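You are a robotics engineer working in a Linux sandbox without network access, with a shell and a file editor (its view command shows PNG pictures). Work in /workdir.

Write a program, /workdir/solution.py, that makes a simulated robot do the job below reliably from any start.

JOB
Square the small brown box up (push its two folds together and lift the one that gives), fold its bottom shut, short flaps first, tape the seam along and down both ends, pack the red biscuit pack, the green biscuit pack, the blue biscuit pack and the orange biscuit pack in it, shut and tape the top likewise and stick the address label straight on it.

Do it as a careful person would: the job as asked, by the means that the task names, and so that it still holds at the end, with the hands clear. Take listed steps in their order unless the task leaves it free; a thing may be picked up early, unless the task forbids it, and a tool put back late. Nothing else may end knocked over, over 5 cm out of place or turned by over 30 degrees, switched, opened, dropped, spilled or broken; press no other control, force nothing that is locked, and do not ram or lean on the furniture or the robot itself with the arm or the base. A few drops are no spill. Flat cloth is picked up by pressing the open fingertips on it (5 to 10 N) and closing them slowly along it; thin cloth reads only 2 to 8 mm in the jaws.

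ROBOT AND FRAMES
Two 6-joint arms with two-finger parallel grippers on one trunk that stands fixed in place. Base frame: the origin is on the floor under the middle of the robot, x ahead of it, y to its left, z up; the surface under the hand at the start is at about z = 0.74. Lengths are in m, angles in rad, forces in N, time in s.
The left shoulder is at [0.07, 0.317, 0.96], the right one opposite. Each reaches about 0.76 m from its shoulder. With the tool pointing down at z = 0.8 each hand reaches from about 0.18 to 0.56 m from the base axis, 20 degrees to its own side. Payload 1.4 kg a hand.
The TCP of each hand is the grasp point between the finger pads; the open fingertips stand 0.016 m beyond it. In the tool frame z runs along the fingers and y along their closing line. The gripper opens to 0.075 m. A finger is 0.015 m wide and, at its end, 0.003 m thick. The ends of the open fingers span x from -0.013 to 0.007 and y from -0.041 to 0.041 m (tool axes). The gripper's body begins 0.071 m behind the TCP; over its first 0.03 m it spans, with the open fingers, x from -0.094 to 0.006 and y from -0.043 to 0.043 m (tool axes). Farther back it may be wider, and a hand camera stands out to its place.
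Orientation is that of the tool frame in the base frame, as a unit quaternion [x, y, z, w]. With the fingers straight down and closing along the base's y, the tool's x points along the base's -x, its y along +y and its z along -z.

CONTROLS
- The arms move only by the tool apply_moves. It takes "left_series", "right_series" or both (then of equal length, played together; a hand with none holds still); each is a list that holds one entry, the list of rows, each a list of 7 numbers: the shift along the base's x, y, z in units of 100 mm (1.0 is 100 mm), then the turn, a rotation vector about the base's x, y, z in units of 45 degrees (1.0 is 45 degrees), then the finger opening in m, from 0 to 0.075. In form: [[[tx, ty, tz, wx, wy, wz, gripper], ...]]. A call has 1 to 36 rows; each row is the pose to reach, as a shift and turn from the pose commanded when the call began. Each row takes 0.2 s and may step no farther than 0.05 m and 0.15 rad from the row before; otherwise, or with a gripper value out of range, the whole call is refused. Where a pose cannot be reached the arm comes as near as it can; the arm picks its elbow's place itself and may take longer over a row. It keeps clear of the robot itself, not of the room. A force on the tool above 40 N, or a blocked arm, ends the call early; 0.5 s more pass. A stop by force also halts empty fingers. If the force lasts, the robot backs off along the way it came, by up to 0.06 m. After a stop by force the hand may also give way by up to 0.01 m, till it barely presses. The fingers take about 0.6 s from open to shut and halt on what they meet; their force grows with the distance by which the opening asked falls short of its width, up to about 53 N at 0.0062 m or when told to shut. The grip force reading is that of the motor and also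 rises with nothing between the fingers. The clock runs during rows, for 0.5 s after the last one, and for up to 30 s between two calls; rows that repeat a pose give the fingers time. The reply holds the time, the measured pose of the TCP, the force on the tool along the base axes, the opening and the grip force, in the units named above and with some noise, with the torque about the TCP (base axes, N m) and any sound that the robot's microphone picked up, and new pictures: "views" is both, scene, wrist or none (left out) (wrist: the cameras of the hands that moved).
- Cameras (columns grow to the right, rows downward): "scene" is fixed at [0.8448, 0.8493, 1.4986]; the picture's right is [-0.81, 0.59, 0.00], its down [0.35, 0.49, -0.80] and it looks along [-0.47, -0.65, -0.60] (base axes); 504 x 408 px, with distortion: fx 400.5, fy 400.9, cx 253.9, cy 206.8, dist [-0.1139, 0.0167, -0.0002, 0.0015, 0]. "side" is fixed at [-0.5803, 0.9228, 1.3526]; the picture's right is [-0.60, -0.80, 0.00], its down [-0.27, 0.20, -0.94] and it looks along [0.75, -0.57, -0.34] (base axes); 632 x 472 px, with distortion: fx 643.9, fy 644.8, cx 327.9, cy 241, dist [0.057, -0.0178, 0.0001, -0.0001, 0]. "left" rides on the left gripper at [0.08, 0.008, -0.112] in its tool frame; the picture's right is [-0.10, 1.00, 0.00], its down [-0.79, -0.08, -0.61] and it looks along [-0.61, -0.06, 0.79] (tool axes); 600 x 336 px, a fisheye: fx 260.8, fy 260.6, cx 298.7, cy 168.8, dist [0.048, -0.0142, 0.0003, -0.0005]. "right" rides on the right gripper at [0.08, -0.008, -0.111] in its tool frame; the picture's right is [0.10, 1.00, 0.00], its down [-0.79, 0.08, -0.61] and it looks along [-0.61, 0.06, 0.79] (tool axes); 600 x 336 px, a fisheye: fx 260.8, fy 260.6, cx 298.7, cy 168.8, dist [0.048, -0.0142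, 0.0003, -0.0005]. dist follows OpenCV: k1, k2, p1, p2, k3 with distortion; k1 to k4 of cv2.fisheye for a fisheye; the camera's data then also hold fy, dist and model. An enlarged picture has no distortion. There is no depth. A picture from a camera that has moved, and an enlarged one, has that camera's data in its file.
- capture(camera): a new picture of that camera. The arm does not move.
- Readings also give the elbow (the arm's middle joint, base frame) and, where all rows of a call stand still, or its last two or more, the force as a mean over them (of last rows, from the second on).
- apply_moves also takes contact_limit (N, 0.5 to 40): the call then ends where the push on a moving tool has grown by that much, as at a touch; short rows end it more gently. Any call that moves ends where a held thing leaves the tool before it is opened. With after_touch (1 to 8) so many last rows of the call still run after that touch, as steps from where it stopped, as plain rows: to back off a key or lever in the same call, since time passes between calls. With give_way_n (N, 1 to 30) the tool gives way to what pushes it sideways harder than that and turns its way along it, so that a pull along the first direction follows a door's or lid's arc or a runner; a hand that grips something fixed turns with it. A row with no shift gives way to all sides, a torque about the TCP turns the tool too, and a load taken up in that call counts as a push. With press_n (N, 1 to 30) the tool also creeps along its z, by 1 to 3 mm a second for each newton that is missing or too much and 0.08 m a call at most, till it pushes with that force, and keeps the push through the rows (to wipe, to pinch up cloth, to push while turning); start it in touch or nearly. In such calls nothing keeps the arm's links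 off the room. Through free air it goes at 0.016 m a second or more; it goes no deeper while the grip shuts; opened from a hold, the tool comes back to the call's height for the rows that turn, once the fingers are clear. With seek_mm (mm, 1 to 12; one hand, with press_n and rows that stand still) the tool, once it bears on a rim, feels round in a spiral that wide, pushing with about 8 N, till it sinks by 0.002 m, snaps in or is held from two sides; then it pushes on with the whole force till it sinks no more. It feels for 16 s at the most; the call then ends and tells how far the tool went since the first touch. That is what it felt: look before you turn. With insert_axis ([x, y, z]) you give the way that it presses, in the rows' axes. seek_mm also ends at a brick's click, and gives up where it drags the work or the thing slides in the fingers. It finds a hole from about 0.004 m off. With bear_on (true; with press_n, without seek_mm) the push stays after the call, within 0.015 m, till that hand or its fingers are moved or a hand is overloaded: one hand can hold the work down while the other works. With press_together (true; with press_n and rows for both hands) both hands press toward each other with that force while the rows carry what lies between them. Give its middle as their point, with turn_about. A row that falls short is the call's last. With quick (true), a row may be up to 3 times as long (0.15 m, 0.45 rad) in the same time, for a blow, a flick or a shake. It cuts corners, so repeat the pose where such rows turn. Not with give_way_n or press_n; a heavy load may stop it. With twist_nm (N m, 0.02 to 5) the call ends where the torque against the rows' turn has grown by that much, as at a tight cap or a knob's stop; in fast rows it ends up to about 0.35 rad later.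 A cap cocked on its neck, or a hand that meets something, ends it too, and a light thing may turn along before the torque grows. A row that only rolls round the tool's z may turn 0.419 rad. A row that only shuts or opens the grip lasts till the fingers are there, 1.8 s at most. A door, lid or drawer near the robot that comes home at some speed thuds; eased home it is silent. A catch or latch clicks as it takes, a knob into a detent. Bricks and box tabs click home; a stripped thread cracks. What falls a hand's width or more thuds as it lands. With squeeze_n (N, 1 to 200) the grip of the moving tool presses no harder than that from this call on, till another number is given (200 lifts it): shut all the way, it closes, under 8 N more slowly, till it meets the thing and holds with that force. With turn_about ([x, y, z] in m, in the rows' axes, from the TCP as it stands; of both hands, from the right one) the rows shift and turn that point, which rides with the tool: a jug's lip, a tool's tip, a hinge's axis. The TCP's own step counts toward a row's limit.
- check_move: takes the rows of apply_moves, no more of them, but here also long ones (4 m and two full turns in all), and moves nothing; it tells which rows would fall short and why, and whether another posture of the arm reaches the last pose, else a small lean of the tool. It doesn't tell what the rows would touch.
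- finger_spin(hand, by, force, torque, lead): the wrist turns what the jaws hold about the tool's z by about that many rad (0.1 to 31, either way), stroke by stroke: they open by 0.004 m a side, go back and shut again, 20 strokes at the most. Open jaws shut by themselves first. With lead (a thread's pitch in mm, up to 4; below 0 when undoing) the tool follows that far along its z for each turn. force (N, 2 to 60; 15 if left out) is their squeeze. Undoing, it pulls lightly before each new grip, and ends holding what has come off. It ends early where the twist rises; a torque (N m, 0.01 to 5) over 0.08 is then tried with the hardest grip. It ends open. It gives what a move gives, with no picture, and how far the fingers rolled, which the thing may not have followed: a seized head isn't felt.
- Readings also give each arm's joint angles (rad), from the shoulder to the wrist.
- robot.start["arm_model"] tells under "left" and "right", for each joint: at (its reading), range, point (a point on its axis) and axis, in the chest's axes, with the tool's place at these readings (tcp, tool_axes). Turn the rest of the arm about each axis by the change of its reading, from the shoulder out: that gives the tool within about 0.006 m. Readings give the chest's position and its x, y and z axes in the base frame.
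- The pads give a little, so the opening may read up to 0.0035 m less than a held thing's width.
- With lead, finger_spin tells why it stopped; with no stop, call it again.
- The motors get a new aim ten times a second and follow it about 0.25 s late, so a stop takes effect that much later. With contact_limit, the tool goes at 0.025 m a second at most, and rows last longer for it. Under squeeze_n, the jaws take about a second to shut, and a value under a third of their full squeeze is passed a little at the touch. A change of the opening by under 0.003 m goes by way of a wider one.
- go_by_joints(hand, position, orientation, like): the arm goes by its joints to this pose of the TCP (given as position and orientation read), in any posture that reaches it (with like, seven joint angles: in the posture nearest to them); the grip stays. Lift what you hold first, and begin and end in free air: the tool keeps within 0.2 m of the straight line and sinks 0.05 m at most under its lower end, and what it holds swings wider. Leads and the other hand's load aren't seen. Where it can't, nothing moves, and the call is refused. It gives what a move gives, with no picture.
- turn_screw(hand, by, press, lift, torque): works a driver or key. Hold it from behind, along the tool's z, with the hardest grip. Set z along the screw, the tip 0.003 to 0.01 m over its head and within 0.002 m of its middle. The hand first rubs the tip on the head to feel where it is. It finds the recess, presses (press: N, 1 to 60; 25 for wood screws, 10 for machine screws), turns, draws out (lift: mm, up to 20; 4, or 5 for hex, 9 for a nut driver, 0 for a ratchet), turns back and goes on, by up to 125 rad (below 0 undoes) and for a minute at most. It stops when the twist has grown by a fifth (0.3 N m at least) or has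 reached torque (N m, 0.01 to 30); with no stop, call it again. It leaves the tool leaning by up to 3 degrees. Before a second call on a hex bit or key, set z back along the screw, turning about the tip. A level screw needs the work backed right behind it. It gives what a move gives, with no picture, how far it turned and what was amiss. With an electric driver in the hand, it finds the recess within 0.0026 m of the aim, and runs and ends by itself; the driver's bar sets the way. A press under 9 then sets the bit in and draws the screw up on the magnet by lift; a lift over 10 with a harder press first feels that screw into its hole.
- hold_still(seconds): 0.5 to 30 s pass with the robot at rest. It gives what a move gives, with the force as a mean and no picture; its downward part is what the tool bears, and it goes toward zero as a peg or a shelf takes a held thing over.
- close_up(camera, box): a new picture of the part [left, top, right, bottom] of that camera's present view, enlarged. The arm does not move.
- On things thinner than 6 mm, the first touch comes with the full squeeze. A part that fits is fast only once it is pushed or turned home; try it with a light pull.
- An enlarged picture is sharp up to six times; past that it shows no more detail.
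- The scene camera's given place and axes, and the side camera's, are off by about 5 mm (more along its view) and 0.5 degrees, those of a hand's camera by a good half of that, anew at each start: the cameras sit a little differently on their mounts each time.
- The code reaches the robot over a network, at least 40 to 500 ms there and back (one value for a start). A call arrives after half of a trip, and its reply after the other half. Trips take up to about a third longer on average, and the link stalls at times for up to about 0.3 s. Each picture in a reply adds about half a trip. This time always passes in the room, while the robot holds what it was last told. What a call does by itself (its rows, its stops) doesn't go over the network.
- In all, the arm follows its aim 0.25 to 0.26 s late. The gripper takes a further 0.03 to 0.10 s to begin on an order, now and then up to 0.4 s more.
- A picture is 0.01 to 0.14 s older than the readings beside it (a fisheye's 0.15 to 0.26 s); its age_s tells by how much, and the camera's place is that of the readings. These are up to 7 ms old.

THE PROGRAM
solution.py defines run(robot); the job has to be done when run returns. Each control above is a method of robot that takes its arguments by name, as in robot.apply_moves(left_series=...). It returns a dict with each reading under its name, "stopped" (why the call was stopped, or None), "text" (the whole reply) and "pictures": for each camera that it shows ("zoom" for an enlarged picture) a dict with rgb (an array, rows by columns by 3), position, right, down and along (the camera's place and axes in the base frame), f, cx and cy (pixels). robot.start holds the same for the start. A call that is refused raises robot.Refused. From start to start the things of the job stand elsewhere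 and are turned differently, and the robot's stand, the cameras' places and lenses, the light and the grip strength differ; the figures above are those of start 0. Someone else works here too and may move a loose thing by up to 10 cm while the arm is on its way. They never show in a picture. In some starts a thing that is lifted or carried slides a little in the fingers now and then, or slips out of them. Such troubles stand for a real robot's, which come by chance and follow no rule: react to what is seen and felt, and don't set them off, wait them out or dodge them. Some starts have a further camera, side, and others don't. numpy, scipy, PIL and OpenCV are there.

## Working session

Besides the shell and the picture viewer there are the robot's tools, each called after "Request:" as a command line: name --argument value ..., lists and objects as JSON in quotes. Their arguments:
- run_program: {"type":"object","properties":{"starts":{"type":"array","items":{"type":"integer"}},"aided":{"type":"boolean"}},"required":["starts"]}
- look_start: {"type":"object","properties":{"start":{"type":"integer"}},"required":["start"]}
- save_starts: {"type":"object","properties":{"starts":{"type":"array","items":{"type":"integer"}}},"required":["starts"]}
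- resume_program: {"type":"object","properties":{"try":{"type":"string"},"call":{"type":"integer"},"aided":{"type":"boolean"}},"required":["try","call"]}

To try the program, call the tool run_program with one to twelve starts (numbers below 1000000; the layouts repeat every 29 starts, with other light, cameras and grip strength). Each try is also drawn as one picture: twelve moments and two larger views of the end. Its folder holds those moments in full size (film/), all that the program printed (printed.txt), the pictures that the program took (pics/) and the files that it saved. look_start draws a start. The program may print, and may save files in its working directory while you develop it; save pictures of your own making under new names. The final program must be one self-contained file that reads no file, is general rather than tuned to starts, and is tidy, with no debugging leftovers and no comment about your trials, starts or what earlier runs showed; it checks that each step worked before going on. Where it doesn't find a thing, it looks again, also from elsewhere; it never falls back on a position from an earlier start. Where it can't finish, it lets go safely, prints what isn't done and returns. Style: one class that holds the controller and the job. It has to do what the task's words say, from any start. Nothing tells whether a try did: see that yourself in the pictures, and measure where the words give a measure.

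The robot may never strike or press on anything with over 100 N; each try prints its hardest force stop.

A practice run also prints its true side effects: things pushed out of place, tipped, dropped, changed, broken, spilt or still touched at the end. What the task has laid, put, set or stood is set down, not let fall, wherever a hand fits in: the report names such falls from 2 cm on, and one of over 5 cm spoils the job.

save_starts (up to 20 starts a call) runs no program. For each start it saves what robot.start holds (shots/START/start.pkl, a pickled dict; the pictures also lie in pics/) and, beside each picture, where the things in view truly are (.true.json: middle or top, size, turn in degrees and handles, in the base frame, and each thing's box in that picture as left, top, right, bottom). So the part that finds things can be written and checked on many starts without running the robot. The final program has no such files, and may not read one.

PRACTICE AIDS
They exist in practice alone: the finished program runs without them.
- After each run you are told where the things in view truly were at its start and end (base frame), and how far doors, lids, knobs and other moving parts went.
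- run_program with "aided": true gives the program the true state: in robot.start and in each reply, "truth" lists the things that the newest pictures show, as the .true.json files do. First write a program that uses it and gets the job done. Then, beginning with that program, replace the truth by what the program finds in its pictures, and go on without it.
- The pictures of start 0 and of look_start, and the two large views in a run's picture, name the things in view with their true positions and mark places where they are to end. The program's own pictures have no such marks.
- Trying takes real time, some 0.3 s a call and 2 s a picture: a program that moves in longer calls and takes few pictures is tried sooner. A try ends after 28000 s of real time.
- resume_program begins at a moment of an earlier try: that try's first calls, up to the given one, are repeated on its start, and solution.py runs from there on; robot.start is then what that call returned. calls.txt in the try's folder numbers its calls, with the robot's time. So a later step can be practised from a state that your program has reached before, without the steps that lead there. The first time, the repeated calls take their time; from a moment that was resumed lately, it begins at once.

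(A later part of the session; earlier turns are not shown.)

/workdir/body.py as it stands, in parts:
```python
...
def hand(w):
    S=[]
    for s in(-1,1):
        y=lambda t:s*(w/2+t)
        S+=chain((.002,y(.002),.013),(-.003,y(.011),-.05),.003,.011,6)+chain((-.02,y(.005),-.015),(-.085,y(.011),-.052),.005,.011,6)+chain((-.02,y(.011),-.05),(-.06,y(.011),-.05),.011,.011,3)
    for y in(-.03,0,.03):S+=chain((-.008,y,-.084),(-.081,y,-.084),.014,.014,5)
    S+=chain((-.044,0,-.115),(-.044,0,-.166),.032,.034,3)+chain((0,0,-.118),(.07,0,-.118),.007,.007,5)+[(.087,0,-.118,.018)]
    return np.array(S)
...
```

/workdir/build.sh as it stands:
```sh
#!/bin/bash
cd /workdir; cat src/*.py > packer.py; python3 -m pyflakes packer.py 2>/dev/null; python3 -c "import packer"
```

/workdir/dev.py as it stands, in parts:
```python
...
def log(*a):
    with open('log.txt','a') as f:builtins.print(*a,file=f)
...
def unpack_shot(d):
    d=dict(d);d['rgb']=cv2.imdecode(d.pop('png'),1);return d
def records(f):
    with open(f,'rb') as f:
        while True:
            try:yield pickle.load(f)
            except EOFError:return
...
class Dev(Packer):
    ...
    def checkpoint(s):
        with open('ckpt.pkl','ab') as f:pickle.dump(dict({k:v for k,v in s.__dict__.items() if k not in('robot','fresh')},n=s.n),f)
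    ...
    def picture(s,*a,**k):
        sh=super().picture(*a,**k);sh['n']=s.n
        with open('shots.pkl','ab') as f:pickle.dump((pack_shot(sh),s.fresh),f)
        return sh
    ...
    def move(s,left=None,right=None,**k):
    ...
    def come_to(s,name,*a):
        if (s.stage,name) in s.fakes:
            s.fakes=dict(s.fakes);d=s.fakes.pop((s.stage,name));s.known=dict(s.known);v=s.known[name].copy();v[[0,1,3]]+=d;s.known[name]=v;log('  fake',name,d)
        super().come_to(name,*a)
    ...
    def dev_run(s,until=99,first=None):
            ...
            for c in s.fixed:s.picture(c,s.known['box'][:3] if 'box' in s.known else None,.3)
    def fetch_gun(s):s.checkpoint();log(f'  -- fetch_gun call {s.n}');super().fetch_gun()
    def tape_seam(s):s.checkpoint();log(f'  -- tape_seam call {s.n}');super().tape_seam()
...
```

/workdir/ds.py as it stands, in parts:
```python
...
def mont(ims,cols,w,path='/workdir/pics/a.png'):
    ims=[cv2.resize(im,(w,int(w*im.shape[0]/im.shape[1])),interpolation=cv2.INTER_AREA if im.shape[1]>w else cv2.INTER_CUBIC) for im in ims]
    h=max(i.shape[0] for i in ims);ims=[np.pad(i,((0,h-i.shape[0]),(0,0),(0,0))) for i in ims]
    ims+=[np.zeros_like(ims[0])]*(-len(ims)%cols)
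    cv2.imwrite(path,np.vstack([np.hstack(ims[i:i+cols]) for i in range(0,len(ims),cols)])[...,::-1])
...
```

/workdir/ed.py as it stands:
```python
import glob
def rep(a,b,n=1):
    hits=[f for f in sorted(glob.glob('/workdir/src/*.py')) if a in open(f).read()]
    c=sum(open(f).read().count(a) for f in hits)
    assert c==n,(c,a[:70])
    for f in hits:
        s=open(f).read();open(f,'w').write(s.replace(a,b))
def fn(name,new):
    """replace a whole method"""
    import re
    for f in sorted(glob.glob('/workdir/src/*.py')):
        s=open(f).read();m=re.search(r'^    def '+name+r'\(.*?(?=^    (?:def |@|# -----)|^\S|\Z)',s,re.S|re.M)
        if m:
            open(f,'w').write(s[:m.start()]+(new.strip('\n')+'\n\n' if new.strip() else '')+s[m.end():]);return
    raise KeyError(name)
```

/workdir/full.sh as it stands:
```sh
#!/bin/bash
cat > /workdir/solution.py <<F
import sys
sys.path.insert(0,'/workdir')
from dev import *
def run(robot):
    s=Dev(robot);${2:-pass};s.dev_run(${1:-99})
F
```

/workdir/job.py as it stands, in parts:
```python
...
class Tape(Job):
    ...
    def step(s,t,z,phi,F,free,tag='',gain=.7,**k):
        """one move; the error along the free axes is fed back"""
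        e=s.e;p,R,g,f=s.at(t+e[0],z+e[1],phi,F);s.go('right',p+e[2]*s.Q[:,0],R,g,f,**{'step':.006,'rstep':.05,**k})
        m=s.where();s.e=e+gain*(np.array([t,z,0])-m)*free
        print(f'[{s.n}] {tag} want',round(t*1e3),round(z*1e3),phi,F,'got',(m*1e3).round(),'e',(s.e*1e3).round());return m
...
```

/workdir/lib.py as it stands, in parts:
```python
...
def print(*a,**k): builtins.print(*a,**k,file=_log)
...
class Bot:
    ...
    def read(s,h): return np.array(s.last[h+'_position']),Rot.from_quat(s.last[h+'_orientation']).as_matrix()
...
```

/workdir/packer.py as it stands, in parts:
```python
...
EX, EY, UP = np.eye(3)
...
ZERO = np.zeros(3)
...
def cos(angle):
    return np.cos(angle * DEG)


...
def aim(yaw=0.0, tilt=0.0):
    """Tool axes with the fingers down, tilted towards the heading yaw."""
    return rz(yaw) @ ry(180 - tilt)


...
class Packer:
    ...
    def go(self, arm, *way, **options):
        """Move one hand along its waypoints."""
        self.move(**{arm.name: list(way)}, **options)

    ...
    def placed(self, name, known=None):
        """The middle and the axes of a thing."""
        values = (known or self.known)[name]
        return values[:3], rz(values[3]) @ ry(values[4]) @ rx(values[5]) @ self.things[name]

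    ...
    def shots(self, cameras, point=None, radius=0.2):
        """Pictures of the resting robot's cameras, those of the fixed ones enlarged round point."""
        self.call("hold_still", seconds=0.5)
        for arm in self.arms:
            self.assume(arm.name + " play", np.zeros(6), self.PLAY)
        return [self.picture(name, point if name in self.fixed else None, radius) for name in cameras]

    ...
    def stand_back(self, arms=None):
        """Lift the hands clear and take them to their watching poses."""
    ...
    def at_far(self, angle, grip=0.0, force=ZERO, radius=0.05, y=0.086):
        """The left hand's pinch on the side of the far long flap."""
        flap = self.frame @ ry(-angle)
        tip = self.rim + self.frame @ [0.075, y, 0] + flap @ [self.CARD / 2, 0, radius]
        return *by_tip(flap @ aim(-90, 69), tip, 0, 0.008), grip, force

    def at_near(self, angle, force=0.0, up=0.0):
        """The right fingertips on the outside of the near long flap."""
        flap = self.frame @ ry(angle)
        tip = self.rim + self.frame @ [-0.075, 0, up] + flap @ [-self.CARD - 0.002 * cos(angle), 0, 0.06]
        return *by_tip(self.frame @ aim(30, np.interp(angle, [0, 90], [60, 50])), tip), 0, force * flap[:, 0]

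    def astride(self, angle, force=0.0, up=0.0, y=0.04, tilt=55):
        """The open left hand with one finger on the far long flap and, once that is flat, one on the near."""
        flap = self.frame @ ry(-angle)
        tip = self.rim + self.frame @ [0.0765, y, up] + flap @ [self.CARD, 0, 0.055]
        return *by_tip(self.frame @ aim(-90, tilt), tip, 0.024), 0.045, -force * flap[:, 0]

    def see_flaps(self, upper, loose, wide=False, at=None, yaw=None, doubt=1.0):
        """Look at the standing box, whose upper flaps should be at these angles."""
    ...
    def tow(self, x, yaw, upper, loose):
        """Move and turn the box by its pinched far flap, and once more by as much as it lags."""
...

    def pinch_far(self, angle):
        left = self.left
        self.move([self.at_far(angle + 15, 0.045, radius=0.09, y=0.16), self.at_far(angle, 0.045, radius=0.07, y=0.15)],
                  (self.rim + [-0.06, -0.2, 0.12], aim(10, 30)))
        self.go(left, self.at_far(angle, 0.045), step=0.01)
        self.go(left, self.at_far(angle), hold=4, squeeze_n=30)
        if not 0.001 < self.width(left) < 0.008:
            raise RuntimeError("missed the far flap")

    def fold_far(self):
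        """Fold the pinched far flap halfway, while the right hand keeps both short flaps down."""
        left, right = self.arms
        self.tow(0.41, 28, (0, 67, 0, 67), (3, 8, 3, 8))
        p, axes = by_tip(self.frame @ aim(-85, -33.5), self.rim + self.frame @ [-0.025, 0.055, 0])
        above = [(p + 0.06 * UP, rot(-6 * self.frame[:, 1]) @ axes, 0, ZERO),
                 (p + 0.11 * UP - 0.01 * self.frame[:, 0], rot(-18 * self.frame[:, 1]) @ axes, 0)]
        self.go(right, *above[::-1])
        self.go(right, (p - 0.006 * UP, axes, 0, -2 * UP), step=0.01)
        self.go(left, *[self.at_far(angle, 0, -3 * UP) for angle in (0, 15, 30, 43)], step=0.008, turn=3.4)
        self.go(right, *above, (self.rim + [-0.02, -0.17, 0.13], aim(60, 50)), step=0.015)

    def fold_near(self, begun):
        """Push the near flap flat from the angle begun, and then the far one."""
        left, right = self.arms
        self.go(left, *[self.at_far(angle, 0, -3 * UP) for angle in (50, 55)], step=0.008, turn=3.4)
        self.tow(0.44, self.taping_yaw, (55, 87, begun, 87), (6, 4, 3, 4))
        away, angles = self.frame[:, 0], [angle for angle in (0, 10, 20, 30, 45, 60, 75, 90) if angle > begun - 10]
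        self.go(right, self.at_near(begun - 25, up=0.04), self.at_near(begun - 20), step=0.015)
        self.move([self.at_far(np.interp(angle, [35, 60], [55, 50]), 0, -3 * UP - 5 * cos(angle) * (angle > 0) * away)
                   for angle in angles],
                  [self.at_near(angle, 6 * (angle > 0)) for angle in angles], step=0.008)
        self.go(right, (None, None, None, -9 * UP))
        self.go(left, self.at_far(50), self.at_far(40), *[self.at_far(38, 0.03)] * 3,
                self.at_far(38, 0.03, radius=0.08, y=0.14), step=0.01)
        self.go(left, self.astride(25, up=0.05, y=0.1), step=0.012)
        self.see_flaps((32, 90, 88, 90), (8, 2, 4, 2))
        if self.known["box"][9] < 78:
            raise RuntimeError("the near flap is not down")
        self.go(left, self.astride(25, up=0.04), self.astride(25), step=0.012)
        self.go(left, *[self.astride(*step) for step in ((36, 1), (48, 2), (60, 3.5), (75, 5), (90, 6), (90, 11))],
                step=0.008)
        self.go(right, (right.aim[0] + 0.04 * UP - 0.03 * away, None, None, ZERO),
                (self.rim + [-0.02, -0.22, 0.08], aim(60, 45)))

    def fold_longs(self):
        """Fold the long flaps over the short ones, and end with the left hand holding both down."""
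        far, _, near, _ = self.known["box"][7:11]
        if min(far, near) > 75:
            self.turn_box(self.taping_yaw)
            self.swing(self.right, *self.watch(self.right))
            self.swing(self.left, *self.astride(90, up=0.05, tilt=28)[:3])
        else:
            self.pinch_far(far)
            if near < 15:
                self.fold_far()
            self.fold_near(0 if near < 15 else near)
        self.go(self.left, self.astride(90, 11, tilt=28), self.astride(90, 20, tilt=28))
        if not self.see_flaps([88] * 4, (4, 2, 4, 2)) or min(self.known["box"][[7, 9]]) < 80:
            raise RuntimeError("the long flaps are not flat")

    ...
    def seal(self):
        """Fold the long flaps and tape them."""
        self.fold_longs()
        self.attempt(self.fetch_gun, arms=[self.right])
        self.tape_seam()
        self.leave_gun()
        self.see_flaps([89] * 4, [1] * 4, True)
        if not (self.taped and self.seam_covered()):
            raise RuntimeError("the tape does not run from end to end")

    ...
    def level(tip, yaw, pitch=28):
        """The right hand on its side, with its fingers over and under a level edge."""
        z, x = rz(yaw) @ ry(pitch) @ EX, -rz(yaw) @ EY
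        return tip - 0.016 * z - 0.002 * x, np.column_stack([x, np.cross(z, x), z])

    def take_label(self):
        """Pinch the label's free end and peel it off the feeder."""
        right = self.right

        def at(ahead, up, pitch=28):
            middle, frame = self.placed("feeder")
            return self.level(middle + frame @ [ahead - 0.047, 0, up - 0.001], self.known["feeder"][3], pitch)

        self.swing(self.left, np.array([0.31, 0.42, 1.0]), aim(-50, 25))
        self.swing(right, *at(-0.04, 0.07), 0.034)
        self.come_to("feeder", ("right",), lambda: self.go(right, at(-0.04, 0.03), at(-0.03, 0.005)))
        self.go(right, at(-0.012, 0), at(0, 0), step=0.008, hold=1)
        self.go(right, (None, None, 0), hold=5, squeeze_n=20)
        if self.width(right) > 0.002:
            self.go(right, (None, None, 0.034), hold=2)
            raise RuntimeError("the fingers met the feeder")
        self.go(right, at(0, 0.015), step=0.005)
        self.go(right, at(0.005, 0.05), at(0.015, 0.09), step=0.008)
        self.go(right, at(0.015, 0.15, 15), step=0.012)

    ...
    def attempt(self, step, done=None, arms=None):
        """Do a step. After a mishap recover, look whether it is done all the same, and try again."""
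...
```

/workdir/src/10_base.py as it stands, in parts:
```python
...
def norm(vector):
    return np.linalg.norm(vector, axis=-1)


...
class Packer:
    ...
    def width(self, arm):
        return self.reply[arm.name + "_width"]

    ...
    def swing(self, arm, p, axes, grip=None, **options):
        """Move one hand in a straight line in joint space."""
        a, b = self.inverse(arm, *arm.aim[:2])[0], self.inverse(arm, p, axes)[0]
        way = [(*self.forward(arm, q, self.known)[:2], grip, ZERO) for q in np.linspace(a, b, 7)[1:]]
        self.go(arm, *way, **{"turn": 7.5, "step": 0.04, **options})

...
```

```bash
cd /workdir && d=$(ls -d runs/069*start35*); sed -n '/== 16/,$p' $d/log.txt | cut -c1-170; grep "take_label" $d/moves.txt | cut -c1-140; for d in runs/069*; do grep -h "take_label:1521\|take_label:1520" $d/moves.txt | cut -c1-100 | tr '\n' ' '; grep -h "find feeder r" $d/log.txt | tail -1 | cut -c1-120; done
```

```text
== 16 stick the label on call 636 t=1151
  [641] find feeder r 0.90 0s at [526 -382 823] ypr [3 -0 -0] | err [-9.3 3.5 -0.5] yaw 0.7 tilt 0
RETRY [644] the fingers met the feeder label:1555 take_label:1523
  [655] find label slr 0.00 (best 0.41) 1s at [433 2 841] ypr [174 0 0] | err [-102.1 387.3 17.8] yaw -7.8 tilt 0
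  [660] find feeder r 0.89 0s at [526 -382 822] ypr [3 -0 -0] | err [-8.8 3.2 -0.7] yaw 0.6 tilt 0
  [669] find box sl 0.70 1s at [436 29 790] ypr [83 -0 0] rack 2 up [89 89 89 89] | err [-7 3 -0] yaw -0.7 th 88 Bb=90 Bt=90 Ft=90 Lb=90 Lt=90 Rt=90
  [677] find label slr 0.97 1s at [434 4 841] ypr [173 0 0] | err [-8.7 6.0 -0.1] yaw 0.2 tilt 1
== 17 press the label on call 677 t=1228
== end call 692 t=1259
[637] take_label:1516 L [310 421 1001] e[-0 1 1] 2° w0 F[0 -0 -3]
[638] take_label:1517 R [419 -380 892] e[-5 1 -7] 2° w34 F[5 -0 -2]
[642] take_label:1519 R [465 -384 828] e[1 -1 -1] 1° w34 F[-4 -1 3]
[643] take_label:1520 R [467 -384 829] e[2 -2 -0] 1° w5 F[-6 1 6]
[644] take_label:1522 R [467 -384 828] e[3 -2 -0] 1° w34 F[-3 -1 4]
[656] take_label:1516 L [309 419 997] e[-1 -1 -3] 2° w0 F[-3 -4 -4]
[657] take_label:1517 R [416 -381 883] e[-8 3 -16] 4° w34 F[0 1 4]
[661] take_label:1519 R [466 -385 827] e[1 -2 -1] 1° w34 F[-3 -2 4]
[662] take_label:1520 R [473 -386 840] e[8 -4 12] 3° w0 F[-6 -1 2]
[663] take_label:1524 R [465 -385 844] e[-0 -2 1] 1° w0 F[3 -0 -6]
[664] take_label:1525 R [481 -385 922] e[1 -3 3] 1° w0 F[-1 -1 -6]
[665] take_label:1526 R [477 -380 972] e[-1 2 -3] 1° w0 F[6 0 -1]
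[584] take_label:1520 R [429 -446 839] e[7 -5 10] 3° w0 F[-4 0 3]   [582] find feeder r 0.90 0s at [483 -441 823] ypr [2 -0 -0] | err [-11.6 -4.2 -0.2] yaw 0.7 tilt 0
[556] take_label:1520 R [442 -487 840] e[7 -5 11] 3° w0 F[-5 1 5]   [554] find feeder r 0.89 0s at [496 -484 823] ypr [0 -0 -0] | err [-4.5 0.5 -0.1] yaw 0.2 tilt 0
[594] take_label:1520 R [499 -389 840] e[8 -0 11] 3° w0 F[-5 1 4]   [592] find feeder r 0.87 0s at [551 -399 823] ypr [-8 -0 -0] | err [2.1 -7.8 -0.3] yaw 0.4 tilt 0
[589] take_label:1520 R [477 -343 841] e[9 2 12] 3° w0 F[-5 1 5]   [587] find feeder r 0.89 0s at [530 -349 823] ypr [-1 -0 -0] | err [-4.5 -8.7 -0.1] yaw -0.3 tilt 0
[583] take_label:1520 R [490 -435 841] e[7 -3 12] 3° w0 F[-5 1 3]   [581] find feeder r 0.77 1s at [544 -437 823] ypr [-2 -0 -0] | err [-5.7 2.2 -0.3] yaw 0.8 tilt 0
[643] take_label:1520 R [467 -384 829] e[2 -2 -0] 1° w5 F[-6 1 6] [662] take_label:1520 R [473 -386 840] e[8 -4 12] 3° w0 F[-6 -1 2]   [660] find feeder r 0.89 0s at [526 -382 822] ypr [3 -0 -0] | err [-8.8 3.2 -0.7] yaw 0.6 tilt 0
[581] take_label:1520 R [424 -388 840] e[9 -1 11] 3° w0 F[-4 1 3]   [579] find feeder r 0.89 0s at [476 -388 823] ypr [1 -0 -0] | err [-19.6 -9.7 0.3] yaw -0.5 tilt 0
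[576] take_label:1520 R [465 -442 841] e[6 -3 12] 3° w0 F[-6 -0 4]   [574] find feeder r 0.86 0s at [520 -441 823] ypr [1 -0 -0] | err [-2.7 -8.7 -0.1] yaw -0.2 tilt 0
[584] take_label:1520 R [505 -531 842] e[7 -4 13] 3° w0 F[-6 2 4]   [582] find feeder r 0.87 0s at [559 -526 823] ypr [3 -0 -0] | err [6.5 5.1 -0.0] yaw 1.1 tilt 0
[632] take_label:1520 R [444 -445 841] e[8 -4 12] 3° w0 F[-5 1 5]   [630] find feeder r 0.75 1s at [497 -442 823] ypr [1 -0 -0] | err [-5.8 -7.5 -0.1] yaw 0.6 tilt 0
[633] take_label:1520 R [517 -538 841] e[7 -5 12] 2° w0 F[-4 2 5]   [631] find feeder r 0.81 0s at [571 -530 823] ypr [5 -0 -0] | err [-4.2 3.0 -0.2] yaw 0.9 tilt 0
```

```bash
cd /workdir && cat > /tmp/e.py <<'E'
from ed import *
fn('pinch_far','''    def pinch_far(self, angle):
        left = self.left
        self.move([self.at_far(max(angle, 15), 0.045, radius=0.09, y=0.155), self.at_far(angle, 0.045, radius=0.07, y=0.145)],
                  (self.rim + [-0.06, -0.2, 0.12], aim(10, 30)))
        self.go(left, self.at_far(angle, 0.045), step=0.01)
        self.go(left, self.at_far(angle), hold=4, squeeze_n=30)
        if not 0.001 < self.width(left) < 0.008:
            raise RuntimeError("missed the far flap")
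''')
rep('''        self.go(right, *above, (self.rim + [-0.02, -0.17, 0.13], aim(60, 50)), step=0.015)
''','''        self.go(right, *above, (self.rim + [-0.02, -0.17, 0.13], aim(60, 50)), step=0.015)
''')
fn('fold_near','''    def fold_near(self, begun):
        """Push the near flap flat from the angle begun, against the pinched far flap, and let that go."""
        left, right = self.arms
        self.go(left, *[self.at_far(angle, 0, -3 * UP) for angle in (50, 55)], step=0.008, turn=3.4)
        self.tow(0.44, self.taping_yaw, (55, 87, begun, 87), (6, 4, 3, 4))
        away, angles = self.frame[:, 0], [angle for angle in (0, 10, 20, 30, 45, 60, 75, 90) if angle > begun - 10]
        self.go(right, self.at_near(begun - 25, up=0.04), self.at_near(begun - 20), step=0.015)
        self.move([self.at_far(np.interp(angle, [35, 60], [55, 50]), 0, -3 * UP - 5 * cos(angle) * (angle > 0) * away)
                   for angle in angles],
                  [self.at_near(angle, 6 * (angle > 0)) for angle in angles], step=0.008)
        self.go(right, (None, None, None, -9 * UP))
        self.go(left, self.at_far(50), self.at_far(40), *[self.at_far(38, 0.03)] * 3,
                self.at_far(38, 0.03, radius=0.08, y=0.14), step=0.01)

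    def flatten_far(self, begun):
        """Push the far flap flat from the angle begun, and take the near one over from the right hand."""
        left, right = self.arms
        self.go(left, self.astride(begun - 7, up=0.05, y=0.1), step=0.012)
        self.see_flaps((begun, 90, 88, 90), (8, 2, 4, 2))
        if self.known["box"][9] < 78:
            raise RuntimeError("the near flap is not down")
        self.go(left, self.astride(begun - 7, up=0.04), self.astride(begun - 7), step=0.012)
        steps = (36, 1), (48, 2), (60, 3.5), (75, 5), (90, 6), (90, 11)
        self.go(left, *[self.astride(*step) for step in steps if step[0] > begun], step=0.008)
        self.go(right, (right.aim[0] + 0.04 * UP - 0.03 * self.frame[:, 0], None, None, ZERO),
                (self.rim + [-0.02, -0.22, 0.08], aim(60, 45)))
''')
rep('''        else:
            self.pinch_far(far)
            if near < 15:
                self.fold_far()
            self.fold_near(0 if near < 15 else near)
''','''        elif near > 40:
            self.go(self.right, (self.rim + [-0.02, -0.17, 0.13], aim(60, 50), 0), self.at_near(near - 20, up=0.04))
            self.go(self.right, self.at_near(near - 15), *[self.at_near(angle, angle / 15) for angle in (60, 75, 90)],
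                    self.at_near(90, 9), step=0.008)
            self.flatten_far(far)
        else:
            self.pinch_far(far)
            if near < 15:
                self.fold_far()
            self.fold_near(0 if near < 15 else near)
            self.flatten_far(32)
''')
rep('''        self.attempt(self.fetch_gun, arms=[self.right])
        self.tape_seam()
''','''        hold = self.left.aim
        self.attempt(self.fetch_gun, arms=[self.right])
        if norm(self.left.aim[0] - hold[0]) > 0.03:
            raise RuntimeError("the left hand has left the flaps")
        self.go(self.left, hold)  # a stop of either arm takes the push off both
        self.tape_seam()
''')
E
PYTHONPATH=. python3 /tmp/e.py && ./build.sh && cat > solution.py <<'E'
import sys
sys.path.insert(0,'/workdir')
from dev import *
def run(robot):
    s=Dev(robot);s.dev_run(1)
    right=s.right
    def at(ahead, up, pitch=28):
        middle, frame = s.placed("feeder")
        return s.level(middle + frame @ [ahead - 0.047, 0, up - 0.001], s.known["feeder"][3], pitch)
    def snap():
        tip=s.placed("feeder")[0]+[-0.05,0,0]
        for c in s.fixed:s.picture(c,tip,0.07)
        s.picture('right');s.picture('left');log('snap',s.n,s.fresh.get('address label'))
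    s.swing(s.left, np.array([0.31, 0.42, 1.0]), aim(-50, 25))
    s.swing(right, *at(-0.04, 0.07), 0.034)
    s.come_to("feeder", ("right",), lambda: s.go(right, at(-0.04, 0.03), at(-0.03, 0.005)))
    s.go(right, at(-0.012, 0), at(0, 0), step=0.008, hold=1);snap()
    for w in (0.026,0.018,0.01,0):
        s.go(right, (None, None, w), hold=3, squeeze_n=20);snap()
    s.go(right, at(0, 0.015), step=0.005);snap()
    s.checkpoint()
E
```

```text
(no output)
```

Request:
run_program --starts '[35,61]' --aided true

```text
start 35: the program ran to its end; ended at 119 s after 79 calls; force stops 0; side effects: order label is still touched; picture: runs/070_start35/film.png
truly, at the start (base frame, m): small brown box middle [0.507, 0.176, 0.742], turned -73.0 degrees; red biscuit pack middle [0.533, 0.61, 0.767], turned -66.0 degrees; small brown box inside top [0.467, 0.164, 0.818], turned -73.0 degrees; green biscuit pack middle [0.449, 0.564, 0.767], turned -63.0 degrees; blue biscuit pack middle [0.602, 0.483, 0.767], turned -60.0 degrees; orange biscuit pack middle [0.517, 0.437, 0.767], turned -57.0 degrees; address label middle [0.535, -0.385, 0.823], turned -88.0 degrees; small brown box back bottom flap middle [0.469, 0.007, 0.751], turned to 0.0 degrees (shut 90.0, open 0.0); small brown box right bottom flap middle [0.483, -0.025, 0.744], turned to -0.0 degrees (shut 90.0, open 0.0); small brown box front bottom flap middle [0.425, 0.151, 0.742], turned to 0.0 degrees (shut 90.0, open 0.0); small brown box left bottom flap middle [0.418, 0.185, 0.748], turned to 0.0 degrees (shut 90.0, open 0.0); small brown box back wall middle [0.551, 0.033, 0.751], turned to 178.0 degrees (shut 90.0, open 0.0); red tape gun middle [0.482, -0.224, 0.777],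 turned 7.0 degrees; small brown box left wall middle [0.497, 0.209, 0.748], turned to 2.0 degrees (shut 90.0, open 0.0); pack board middle [0.525, 0.523, 0.744], turned -152.0 degrees; small brown box back top flap middle [0.634, 0.058, 0.751], turned to 0.0 degrees (shut 90.0, open 0.0)
truly, at the end (base frame, m): small brown box middle [0.507, 0.176, 0.742], turned -73.0 degrees; red biscuit pack middle [0.533, 0.61, 0.767], turned -66.0 degrees; small brown box inside top [0.467, 0.164, 0.818], turned -73.0 degrees; green biscuit pack middle [0.449, 0.564, 0.767], turned -63.0 degrees; blue biscuit pack middle [0.602, 0.483, 0.767], turned -60.0 degrees; orange biscuit pack middle [0.517, 0.437, 0.767], turned -57.0 degrees; address label middle [0.531, -0.384, 0.832], turned -89.0 degrees; label feeder middle [0.561, -0.384, 0.785], turned -88.0 degrees; tape board middle [0.487, -0.306, 0.744], turned -88.0 degrees; red tape gun middle [0.483, -0.224, 0.777], turned 7.0 degrees; pack board middle [0.525, 0.523, 0.744], turned -152.0 degrees; small brown box left bottom flap middle [0.418, 0.185, 0.748], turned to 0.0 degrees (shut 90.0, open 0.0); small brown box left wall middle [0.497, 0.209, 0.748], turned to 2.0 degrees (shut 90.0, open 0.0); small brown box right bottom flap middle [0.483, -0.025, 0.744], turned to -0.0 degrees (shut 90.0, open 0.0); small brown box front bottom flap middle [0.425, 0.151, 0.742], turned to 0.0 degrees (shut 90.0, open 0.0); small brown box left top flap middle [0.576, 0.234, 0.748], turned to 0.0 degrees (shut 90.0, open 0.0)
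truly, parts that move: small brown box back bottom flap turns from 90 (shut) to 0 (open) degrees: 0 at the start, 0 to 0 on the way, 0 at the end; small brown box right bottom flap turns from 90 (shut) to 0 (open) degrees: -0 at the start, -0 to -0 on the way, -0 at the end; small brown box front bottom flap turns from 90 (shut) to 0 (open) degrees: 0 at the start, 0 to 0 on the way, 0 at the end; small brown box left bottom flap turns from 90 (shut) to 0 (open) degrees: 0 at the start, 0 to 0 on the way, 0 at the end; small brown box back wall turns from 90 (shut) to 0 (open) degrees: 178 at the start, 178 to 178 on the way, 178 at the end; small brown box left wall turns from 90 (shut) to 0 (open) degrees: 2 at the start, 2 to 2 on the way, 2 at the end; small brown box back top flap turns from 90 (shut) to 0 (open) degrees: 0 at the start, 0 to 0 on the way, 0 at the end; small brown box front top flap turns from 90 (shut) to 0 (open) degrees: 0 at the start, 0 to 0 on the way, 0 at the end

start 61: the program ran to its end; ended at 138 s after 79 calls; force stops 0; side effects: order label is still touched; picture: runs/070_start61/film.png
truly, at the start (base frame, m): small brown box middle [0.419, 0.136, 0.742], turned -91.0 degrees; red biscuit pack middle [0.389, 0.399, 0.767], turned 106.0 degrees; small brown box inside top [0.376, 0.136, 0.818], turned -91.0 degrees; green biscuit pack middle [0.478, 0.433, 0.767], turned 109.0 degrees; blue biscuit pack middle [0.338, 0.533, 0.767], turned 112.0 degrees; orange biscuit pack middle [0.427, 0.567, 0.767], turned 115.0 degrees; address label middle [0.5, -0.435, 0.823], turned -90.0 degrees; small brown box back bottom flap middle [0.331, -0.014, 0.751], turned to 0.0 degrees (shut 90.0, open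 0.0); small brown box back wall middle [0.417, -0.014, 0.751], turned to 178.0 degrees (shut 90.0, open 0.0); small brown box front bottom flap middle [0.332, 0.136, 0.742], turned to 0.1 degrees (shut 90.0, open 0.0); small brown box left bottom flap middle [0.336, 0.171, 0.748], turned to 0.0 degrees (shut 90.0, open 0.0); pack board middle [0.408, 0.483, 0.744], turned 21.0 degrees; small brown box left wall middle [0.419, 0.171, 0.748], turned to 2.0 degrees (shut 90.0, open 0.0); small brown box back top flap middle [0.504, -0.015, 0.751], turned to 0.0 degrees (shut 90.0, open 0.0); small brown box front top flap middle [0.505, 0.135, 0.742], turned to 0.1 degrees (shut 90.0, open 0.0); small brown box left top flap middle [0.501, 0.17, 0.748], turned to 0.0 degrees (shut 90.0, open 0.0)
truly, at the end (base frame, m): small brown box middle [0.419, 0.136, 0.742], turned -91.0 degrees; red biscuit pack middle [0.389, 0.399, 0.767], turned 106.0 degrees; small brown box inside top [0.376, 0.136, 0.818], turned -91.0 degrees; green biscuit pack middle [0.478, 0.433, 0.767], turned 109.0 degrees; blue biscuit pack middle [0.338, 0.533, 0.767], turned 112.0 degrees; orange biscuit pack middle [0.427, 0.567, 0.767], turned 115.0 degrees; address label middle [0.498, -0.435, 0.832], turned -90.0 degrees; label feeder middle [0.526, -0.435, 0.785], turned -90.0 degrees; tape board middle [0.455, -0.355, 0.744], turned -90.0 degrees; red tape gun middle [0.454, -0.273, 0.777], turned 5.0 degrees; pack board middle [0.408, 0.483, 0.744], turned 21.0 degrees; small brown box left bottom flap middle [0.336, 0.171, 0.748], turned to 0.0 degrees (shut 90.0, open 0.0); small brown box left wall middle [0.419, 0.171, 0.748], turned to 2.0 degrees (shut 90.0, open 0.0); small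 brown box front bottom flap middle [0.332, 0.136, 0.742], turned to 0.1 degrees (shut 90.0, open 0.0); small brown box left top flap middle [0.501, 0.17, 0.748], turned to 0.0 degrees (shut 90.0, open 0.0); small brown box right bottom flap middle [0.334, -0.049, 0.744], turned to -0.0 degrees (shut 90.0, open 0.0)
truly, parts that move: small brown box back bottom flap turns from 90 (shut) to 0 (open) degrees: 0 at the start, 0 to 0 on the way, 0 at the end; small brown box back wall turns from 90 (shut) to 0 (open) degrees: 178 at the start, 178 to 178 on the way, 178 at the end; small brown box front bottom flap turns from 90 (shut) to 0 (open) degrees: 0.1 at the start, 0.1 to 0.1 on the way, 0.1 at the end; small brown box left bottom flap turns from 90 (shut) to 0 (open) degrees: 0 at the start, 0 to 0 on the way, 0 at the end; small brown box left wall turns from 90 (shut) to 0 (open) degrees: 2 at the start, 2 to 2 on the way, 2 at the end; small brown box back top flap turns from 90 (shut) to 0 (open) degrees: 0 at the start, 0 to 0 on the way, 0 at the end; small brown box front top flap turns from 90 (shut) to 0 (open) degrees: 0.1 at the start, 0.1 to 0.1 on the way, 0.1 at the end; small brown box left top flap turns from 90 (shut) to 0 (open) degrees: 0 at the start, 0 to 0 on the way, 0 at the end
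```

```bash
cd /workdir && for d in runs/070*; do tail -8 $d/moves.txt | cut -c1-120; grep snap $d/log.txt | cut -c1-260; done; python3 - <<'E'
from ds import *
run=glob.glob('/workdir/runs/070_start35')[0]
S=[a for a,T in records(run+'/shots.pkl')]
print([(a['n'],a['name']) for a in S[-26:]])
ims=[unpack_shot(a)['rgb'] for a in S if a['n']>44 and a['name'] in('scene','side','right')]
mont(ims[-18:],6,330)
E
```

```text
[46] run:15 R [416 -378 883] e[-8 4 -16] 4° w34 F[0 2 4]
[47] come_to:695 R [434 -384 831] e[0 -2 -3] 1° w34 F[-2 -1 5]
[50] run:17 R [464 -383 828] e[1 -2 -1] 1° w34 F[-4 -2 2]
[55] run:19 R [464 -382 827] e[1 -1 -3] 1° w26 F[-3 -0 3]
[60] run:19 R [463 -383 824] e[0 -2 -5] 1° w23 F[-2 0 3]
[65] run:19 R [464 -383 826] e[1 -2 -3] 1° w12 F[-2 -0 3]
[70] run:19 R [471 -384 841] e[8 -3 12] 3° w0 F[-4 -2 5]
[75] run:20 R [464 -382 846] e[1 -1 2] 1° w0 F[3 -2 -6]
snap 54 {'name': 'address label', 'centre': [0.535, -0.385, 0.823], 'size': [0.076, 0.114, 0.0], 'yaw': -88.0, 'tilt': 0, 'foot_top_z': [0.822, 0.824]}
snap 59 {'name': 'address label', 'centre': [0.535, -0.385, 0.823], 'size': [0.076, 0.114, 0.0], 'yaw': -88.0, 'tilt': 0, 'foot_top_z': [0.822, 0.824]}
snap 64 {'name': 'address label', 'centre': [0.535, -0.385, 0.823], 'size': [0.076, 0.114, 0.0], 'yaw': -88.0, 'tilt': 0, 'foot_top_z': [0.822, 0.824]}
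snap 69 {'name': 'address label', 'centre': [0.535, -0.385, 0.823], 'size': [0.076, 0.114, 0.0], 'yaw': -88.0, 'tilt': 0, 'foot_top_z': [0.822, 0.824]}
snap 74 {'name': 'address label', 'centre': [0.54, -0.386, 0.831], 'size': [0.076, 0.114, 0.0], 'yaw': -88.0, 'tilt': 0, 'foot_top_z': [0.823, 0.839]}
snap 79 {'name': 'address label', 'centre': [0.531, -0.384, 0.832], 'size': [0.076, 0.114, 0.0], 'yaw': -89.0, 'tilt': 1, 'foot_top_z': [0.823, 0.842]}
[46] run:15 R [385 -433 883] e[-8 4 -16] 4° w34 F[-1 2 4]
[47] come_to:695 R [402 -441 831] e[-1 -3 -4] 1° w34 F[-3 -1 4]
[50] run:17 R [429 -441 829] e[0 -3 -0] 1° w34 F[-4 -0 4]
[55] run:19 R [429 -440 826] e[-0 -2 -3] 1° w27 F[-3 -1 2]
[60] run:19 R [429 -440 826] e[-0 -2 -4] 1° w19 F[-3 -1 4]
[65] run:19 R [430 -440 826] e[0 -2 -3] 1° w11 F[-2 -0 3]
[70] run:19 R [432 -441 829] e[2 -3 0] 1° w2 F[-2 1 3]
[75] run:20 R [432 -440 847] e[2 -2 2] 1° w0 F[3 -2 -6]
snap 54 {'name': 'address label', 'centre': [0.5, -0.435, 0.823], 'size': [0.076, 0.114, 0.0], 'yaw': -90.0, 'tilt': 0, 'foot_top_z': [0.822, 0.824]}
snap 59 {'name': 'address label', 'centre': [0.5, -0.435, 0.823], 'size': [0.076, 0.114, 0.0], 'yaw': -90.0, 'tilt': 0, 'foot_top_z': [0.822, 0.824]}
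snap 64 {'name': 'address label', 'centre': [0.5, -0.435, 0.823], 'size': [0.076, 0.114, 0.0], 'yaw': -90.0, 'tilt': 0, 'foot_top_z': [0.822, 0.824]}
snap 69 {'name': 'address label', 'centre': [0.5, -0.435, 0.823], 'size': [0.076, 0.114, 0.0], 'yaw': -90.0, 'tilt': 0, 'foot_top_z': [0.822, 0.824]}
snap 74 {'name': 'address label', 'centre': [0.5, -0.435, 0.823], 'size': [0.076, 0.114, 0.0], 'yaw': -90.0, 'tilt': 0, 'foot_top_z': [0.823, 0.824]}
snap 79 {'name': 'address label', 'centre': [0.498, -0.435, 0.832], 'size': [0.076, 0.114, 0.0], 'yaw': -90.0, 'tilt': 0, 'foot_top_z': [0.823, 0.841]}
[(43, 'right'), (49, 'right'), (51, 'scene'), (52, 'side'), (53, 'right'), (54, 'left'), (56, 'scene'), (57, 'side'), (58, 'right'), (59, 'left'), (61, 'scene'), (62, 'side'), (63, 'right'), (64, 'left'), (66, 'scene'), (67, 'side'), (68, 'right'), (69, 'left'), (71, 'scene'), (72, 'side'), (73, 'right'), (74, 'left'), (76, 'scene'), (77, 'side'), (78, 'right'), (79, 'left')]
```

View /workdir/pics/a.png

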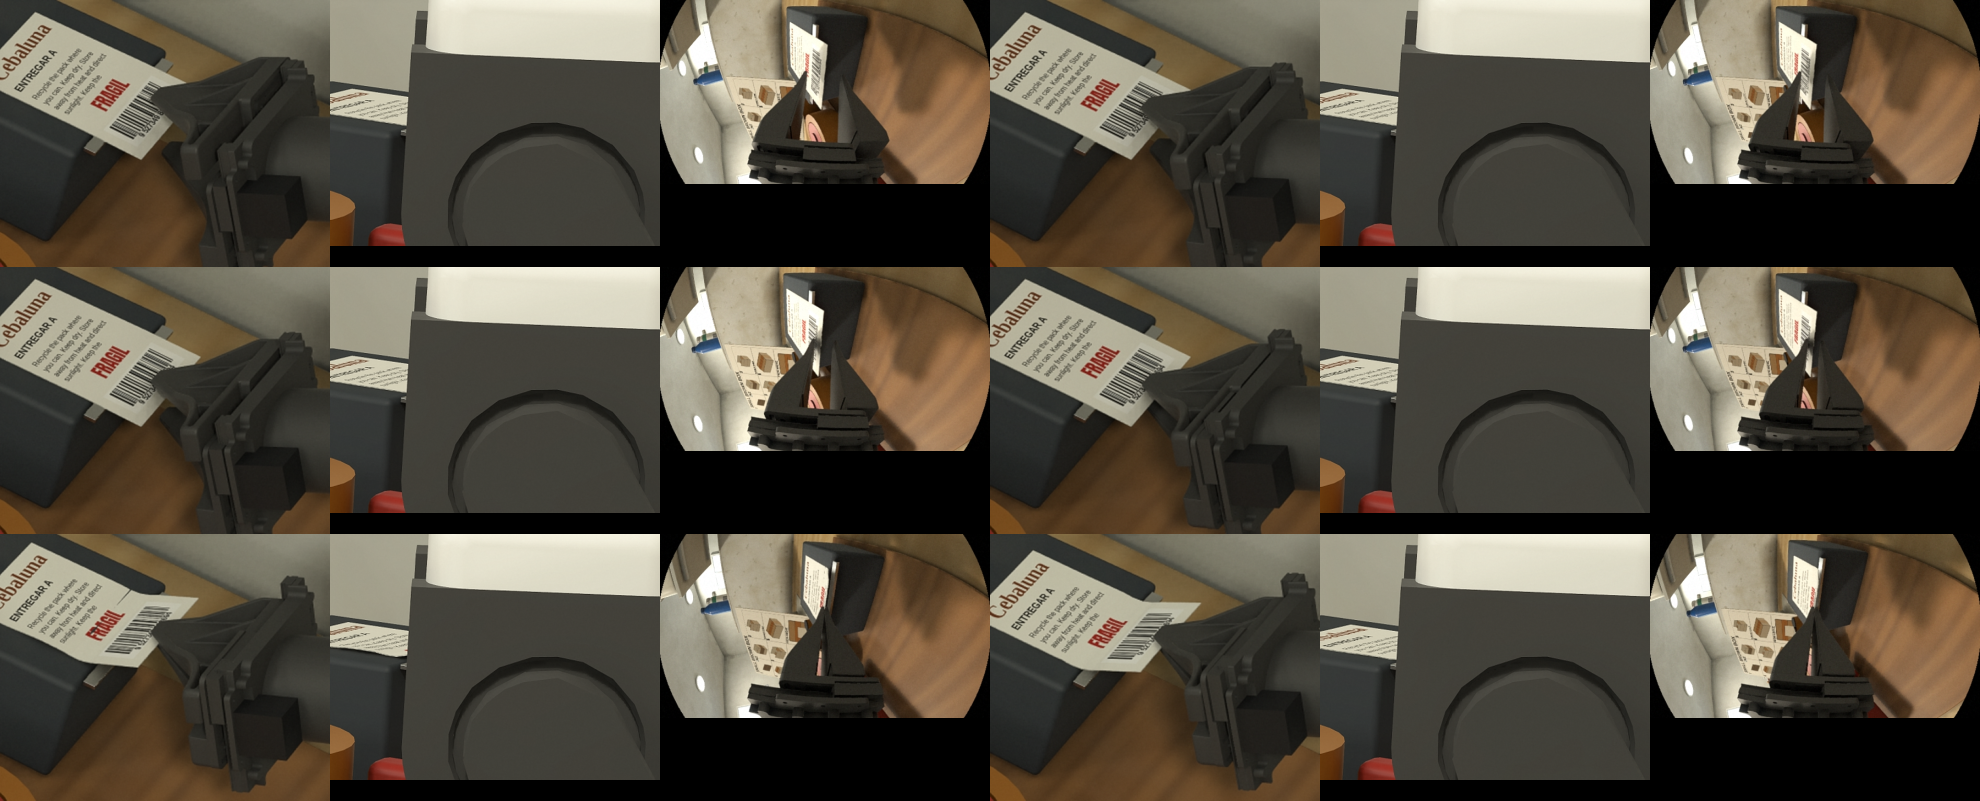

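```bash
cd /workdir && cat > /tmp/e.py <<'E'
from ed import *
rep('''        if self.width(right) > 0.002:
            self.go(right, (None, None, 0.034), hold=2)
            raise RuntimeError("the fingers met the feeder")
        self.go(right, at(0, 0.015), step=0.005)
''','''        self.go(right, at(0.003, 0.015), step=0.005, hold=2)
        if self.width(right) > 0.002:
            self.go(right, at(0, 0), (None, None, 0.034), hold=2)
            raise RuntimeError("the fingers met the feeder")
''')
E
PYTHONPATH=. python3 /tmp/e.py && ./build.sh && python3 - <<'E'
s=open('/workdir/dev.py').read()
s=s.replace("def fetch_gun(s):s.checkpoint();log(f'  -- fetch_gun call {s.n}');super().fetch_gun()","""leave=()
    def fetch_gun(s):
        s.checkpoint();log(f'  -- fetch_gun call {s.n}')
        if s.stage in s.leave:s.leave=();log('  injected stand_back');s.stand_back()
        super().fetch_gun()""")
open('/workdir/dev.py','w').write(s)
E
./full.sh 99 "s.limit=8;L=s.layout();log('layout',L);s.leave={2:(5,),5:(13,)}.get(L,());s.drops={7:[(9,'pack',2)],9:[(14,'shift_gun',2),(10,'pack',2)]}.get(L,[])"; cat solution.py; timeout 250 python3 mock.py 3 2>&1 | tail -5
```

```text
import sys
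sys.path.insert(0,'/workdir')
from dev import *
def run(robot):
    s=Dev(robot);s.limit=8;L=s.layout();log('layout',L);s.leave={2:(5,),5:(13,)}.get(L,());s.drops={7:[(9,'pack',2)],9:[(14,'shift_gun',2),(10,'pack',2)]}.get(L,[]);s.dev_run(99)
```

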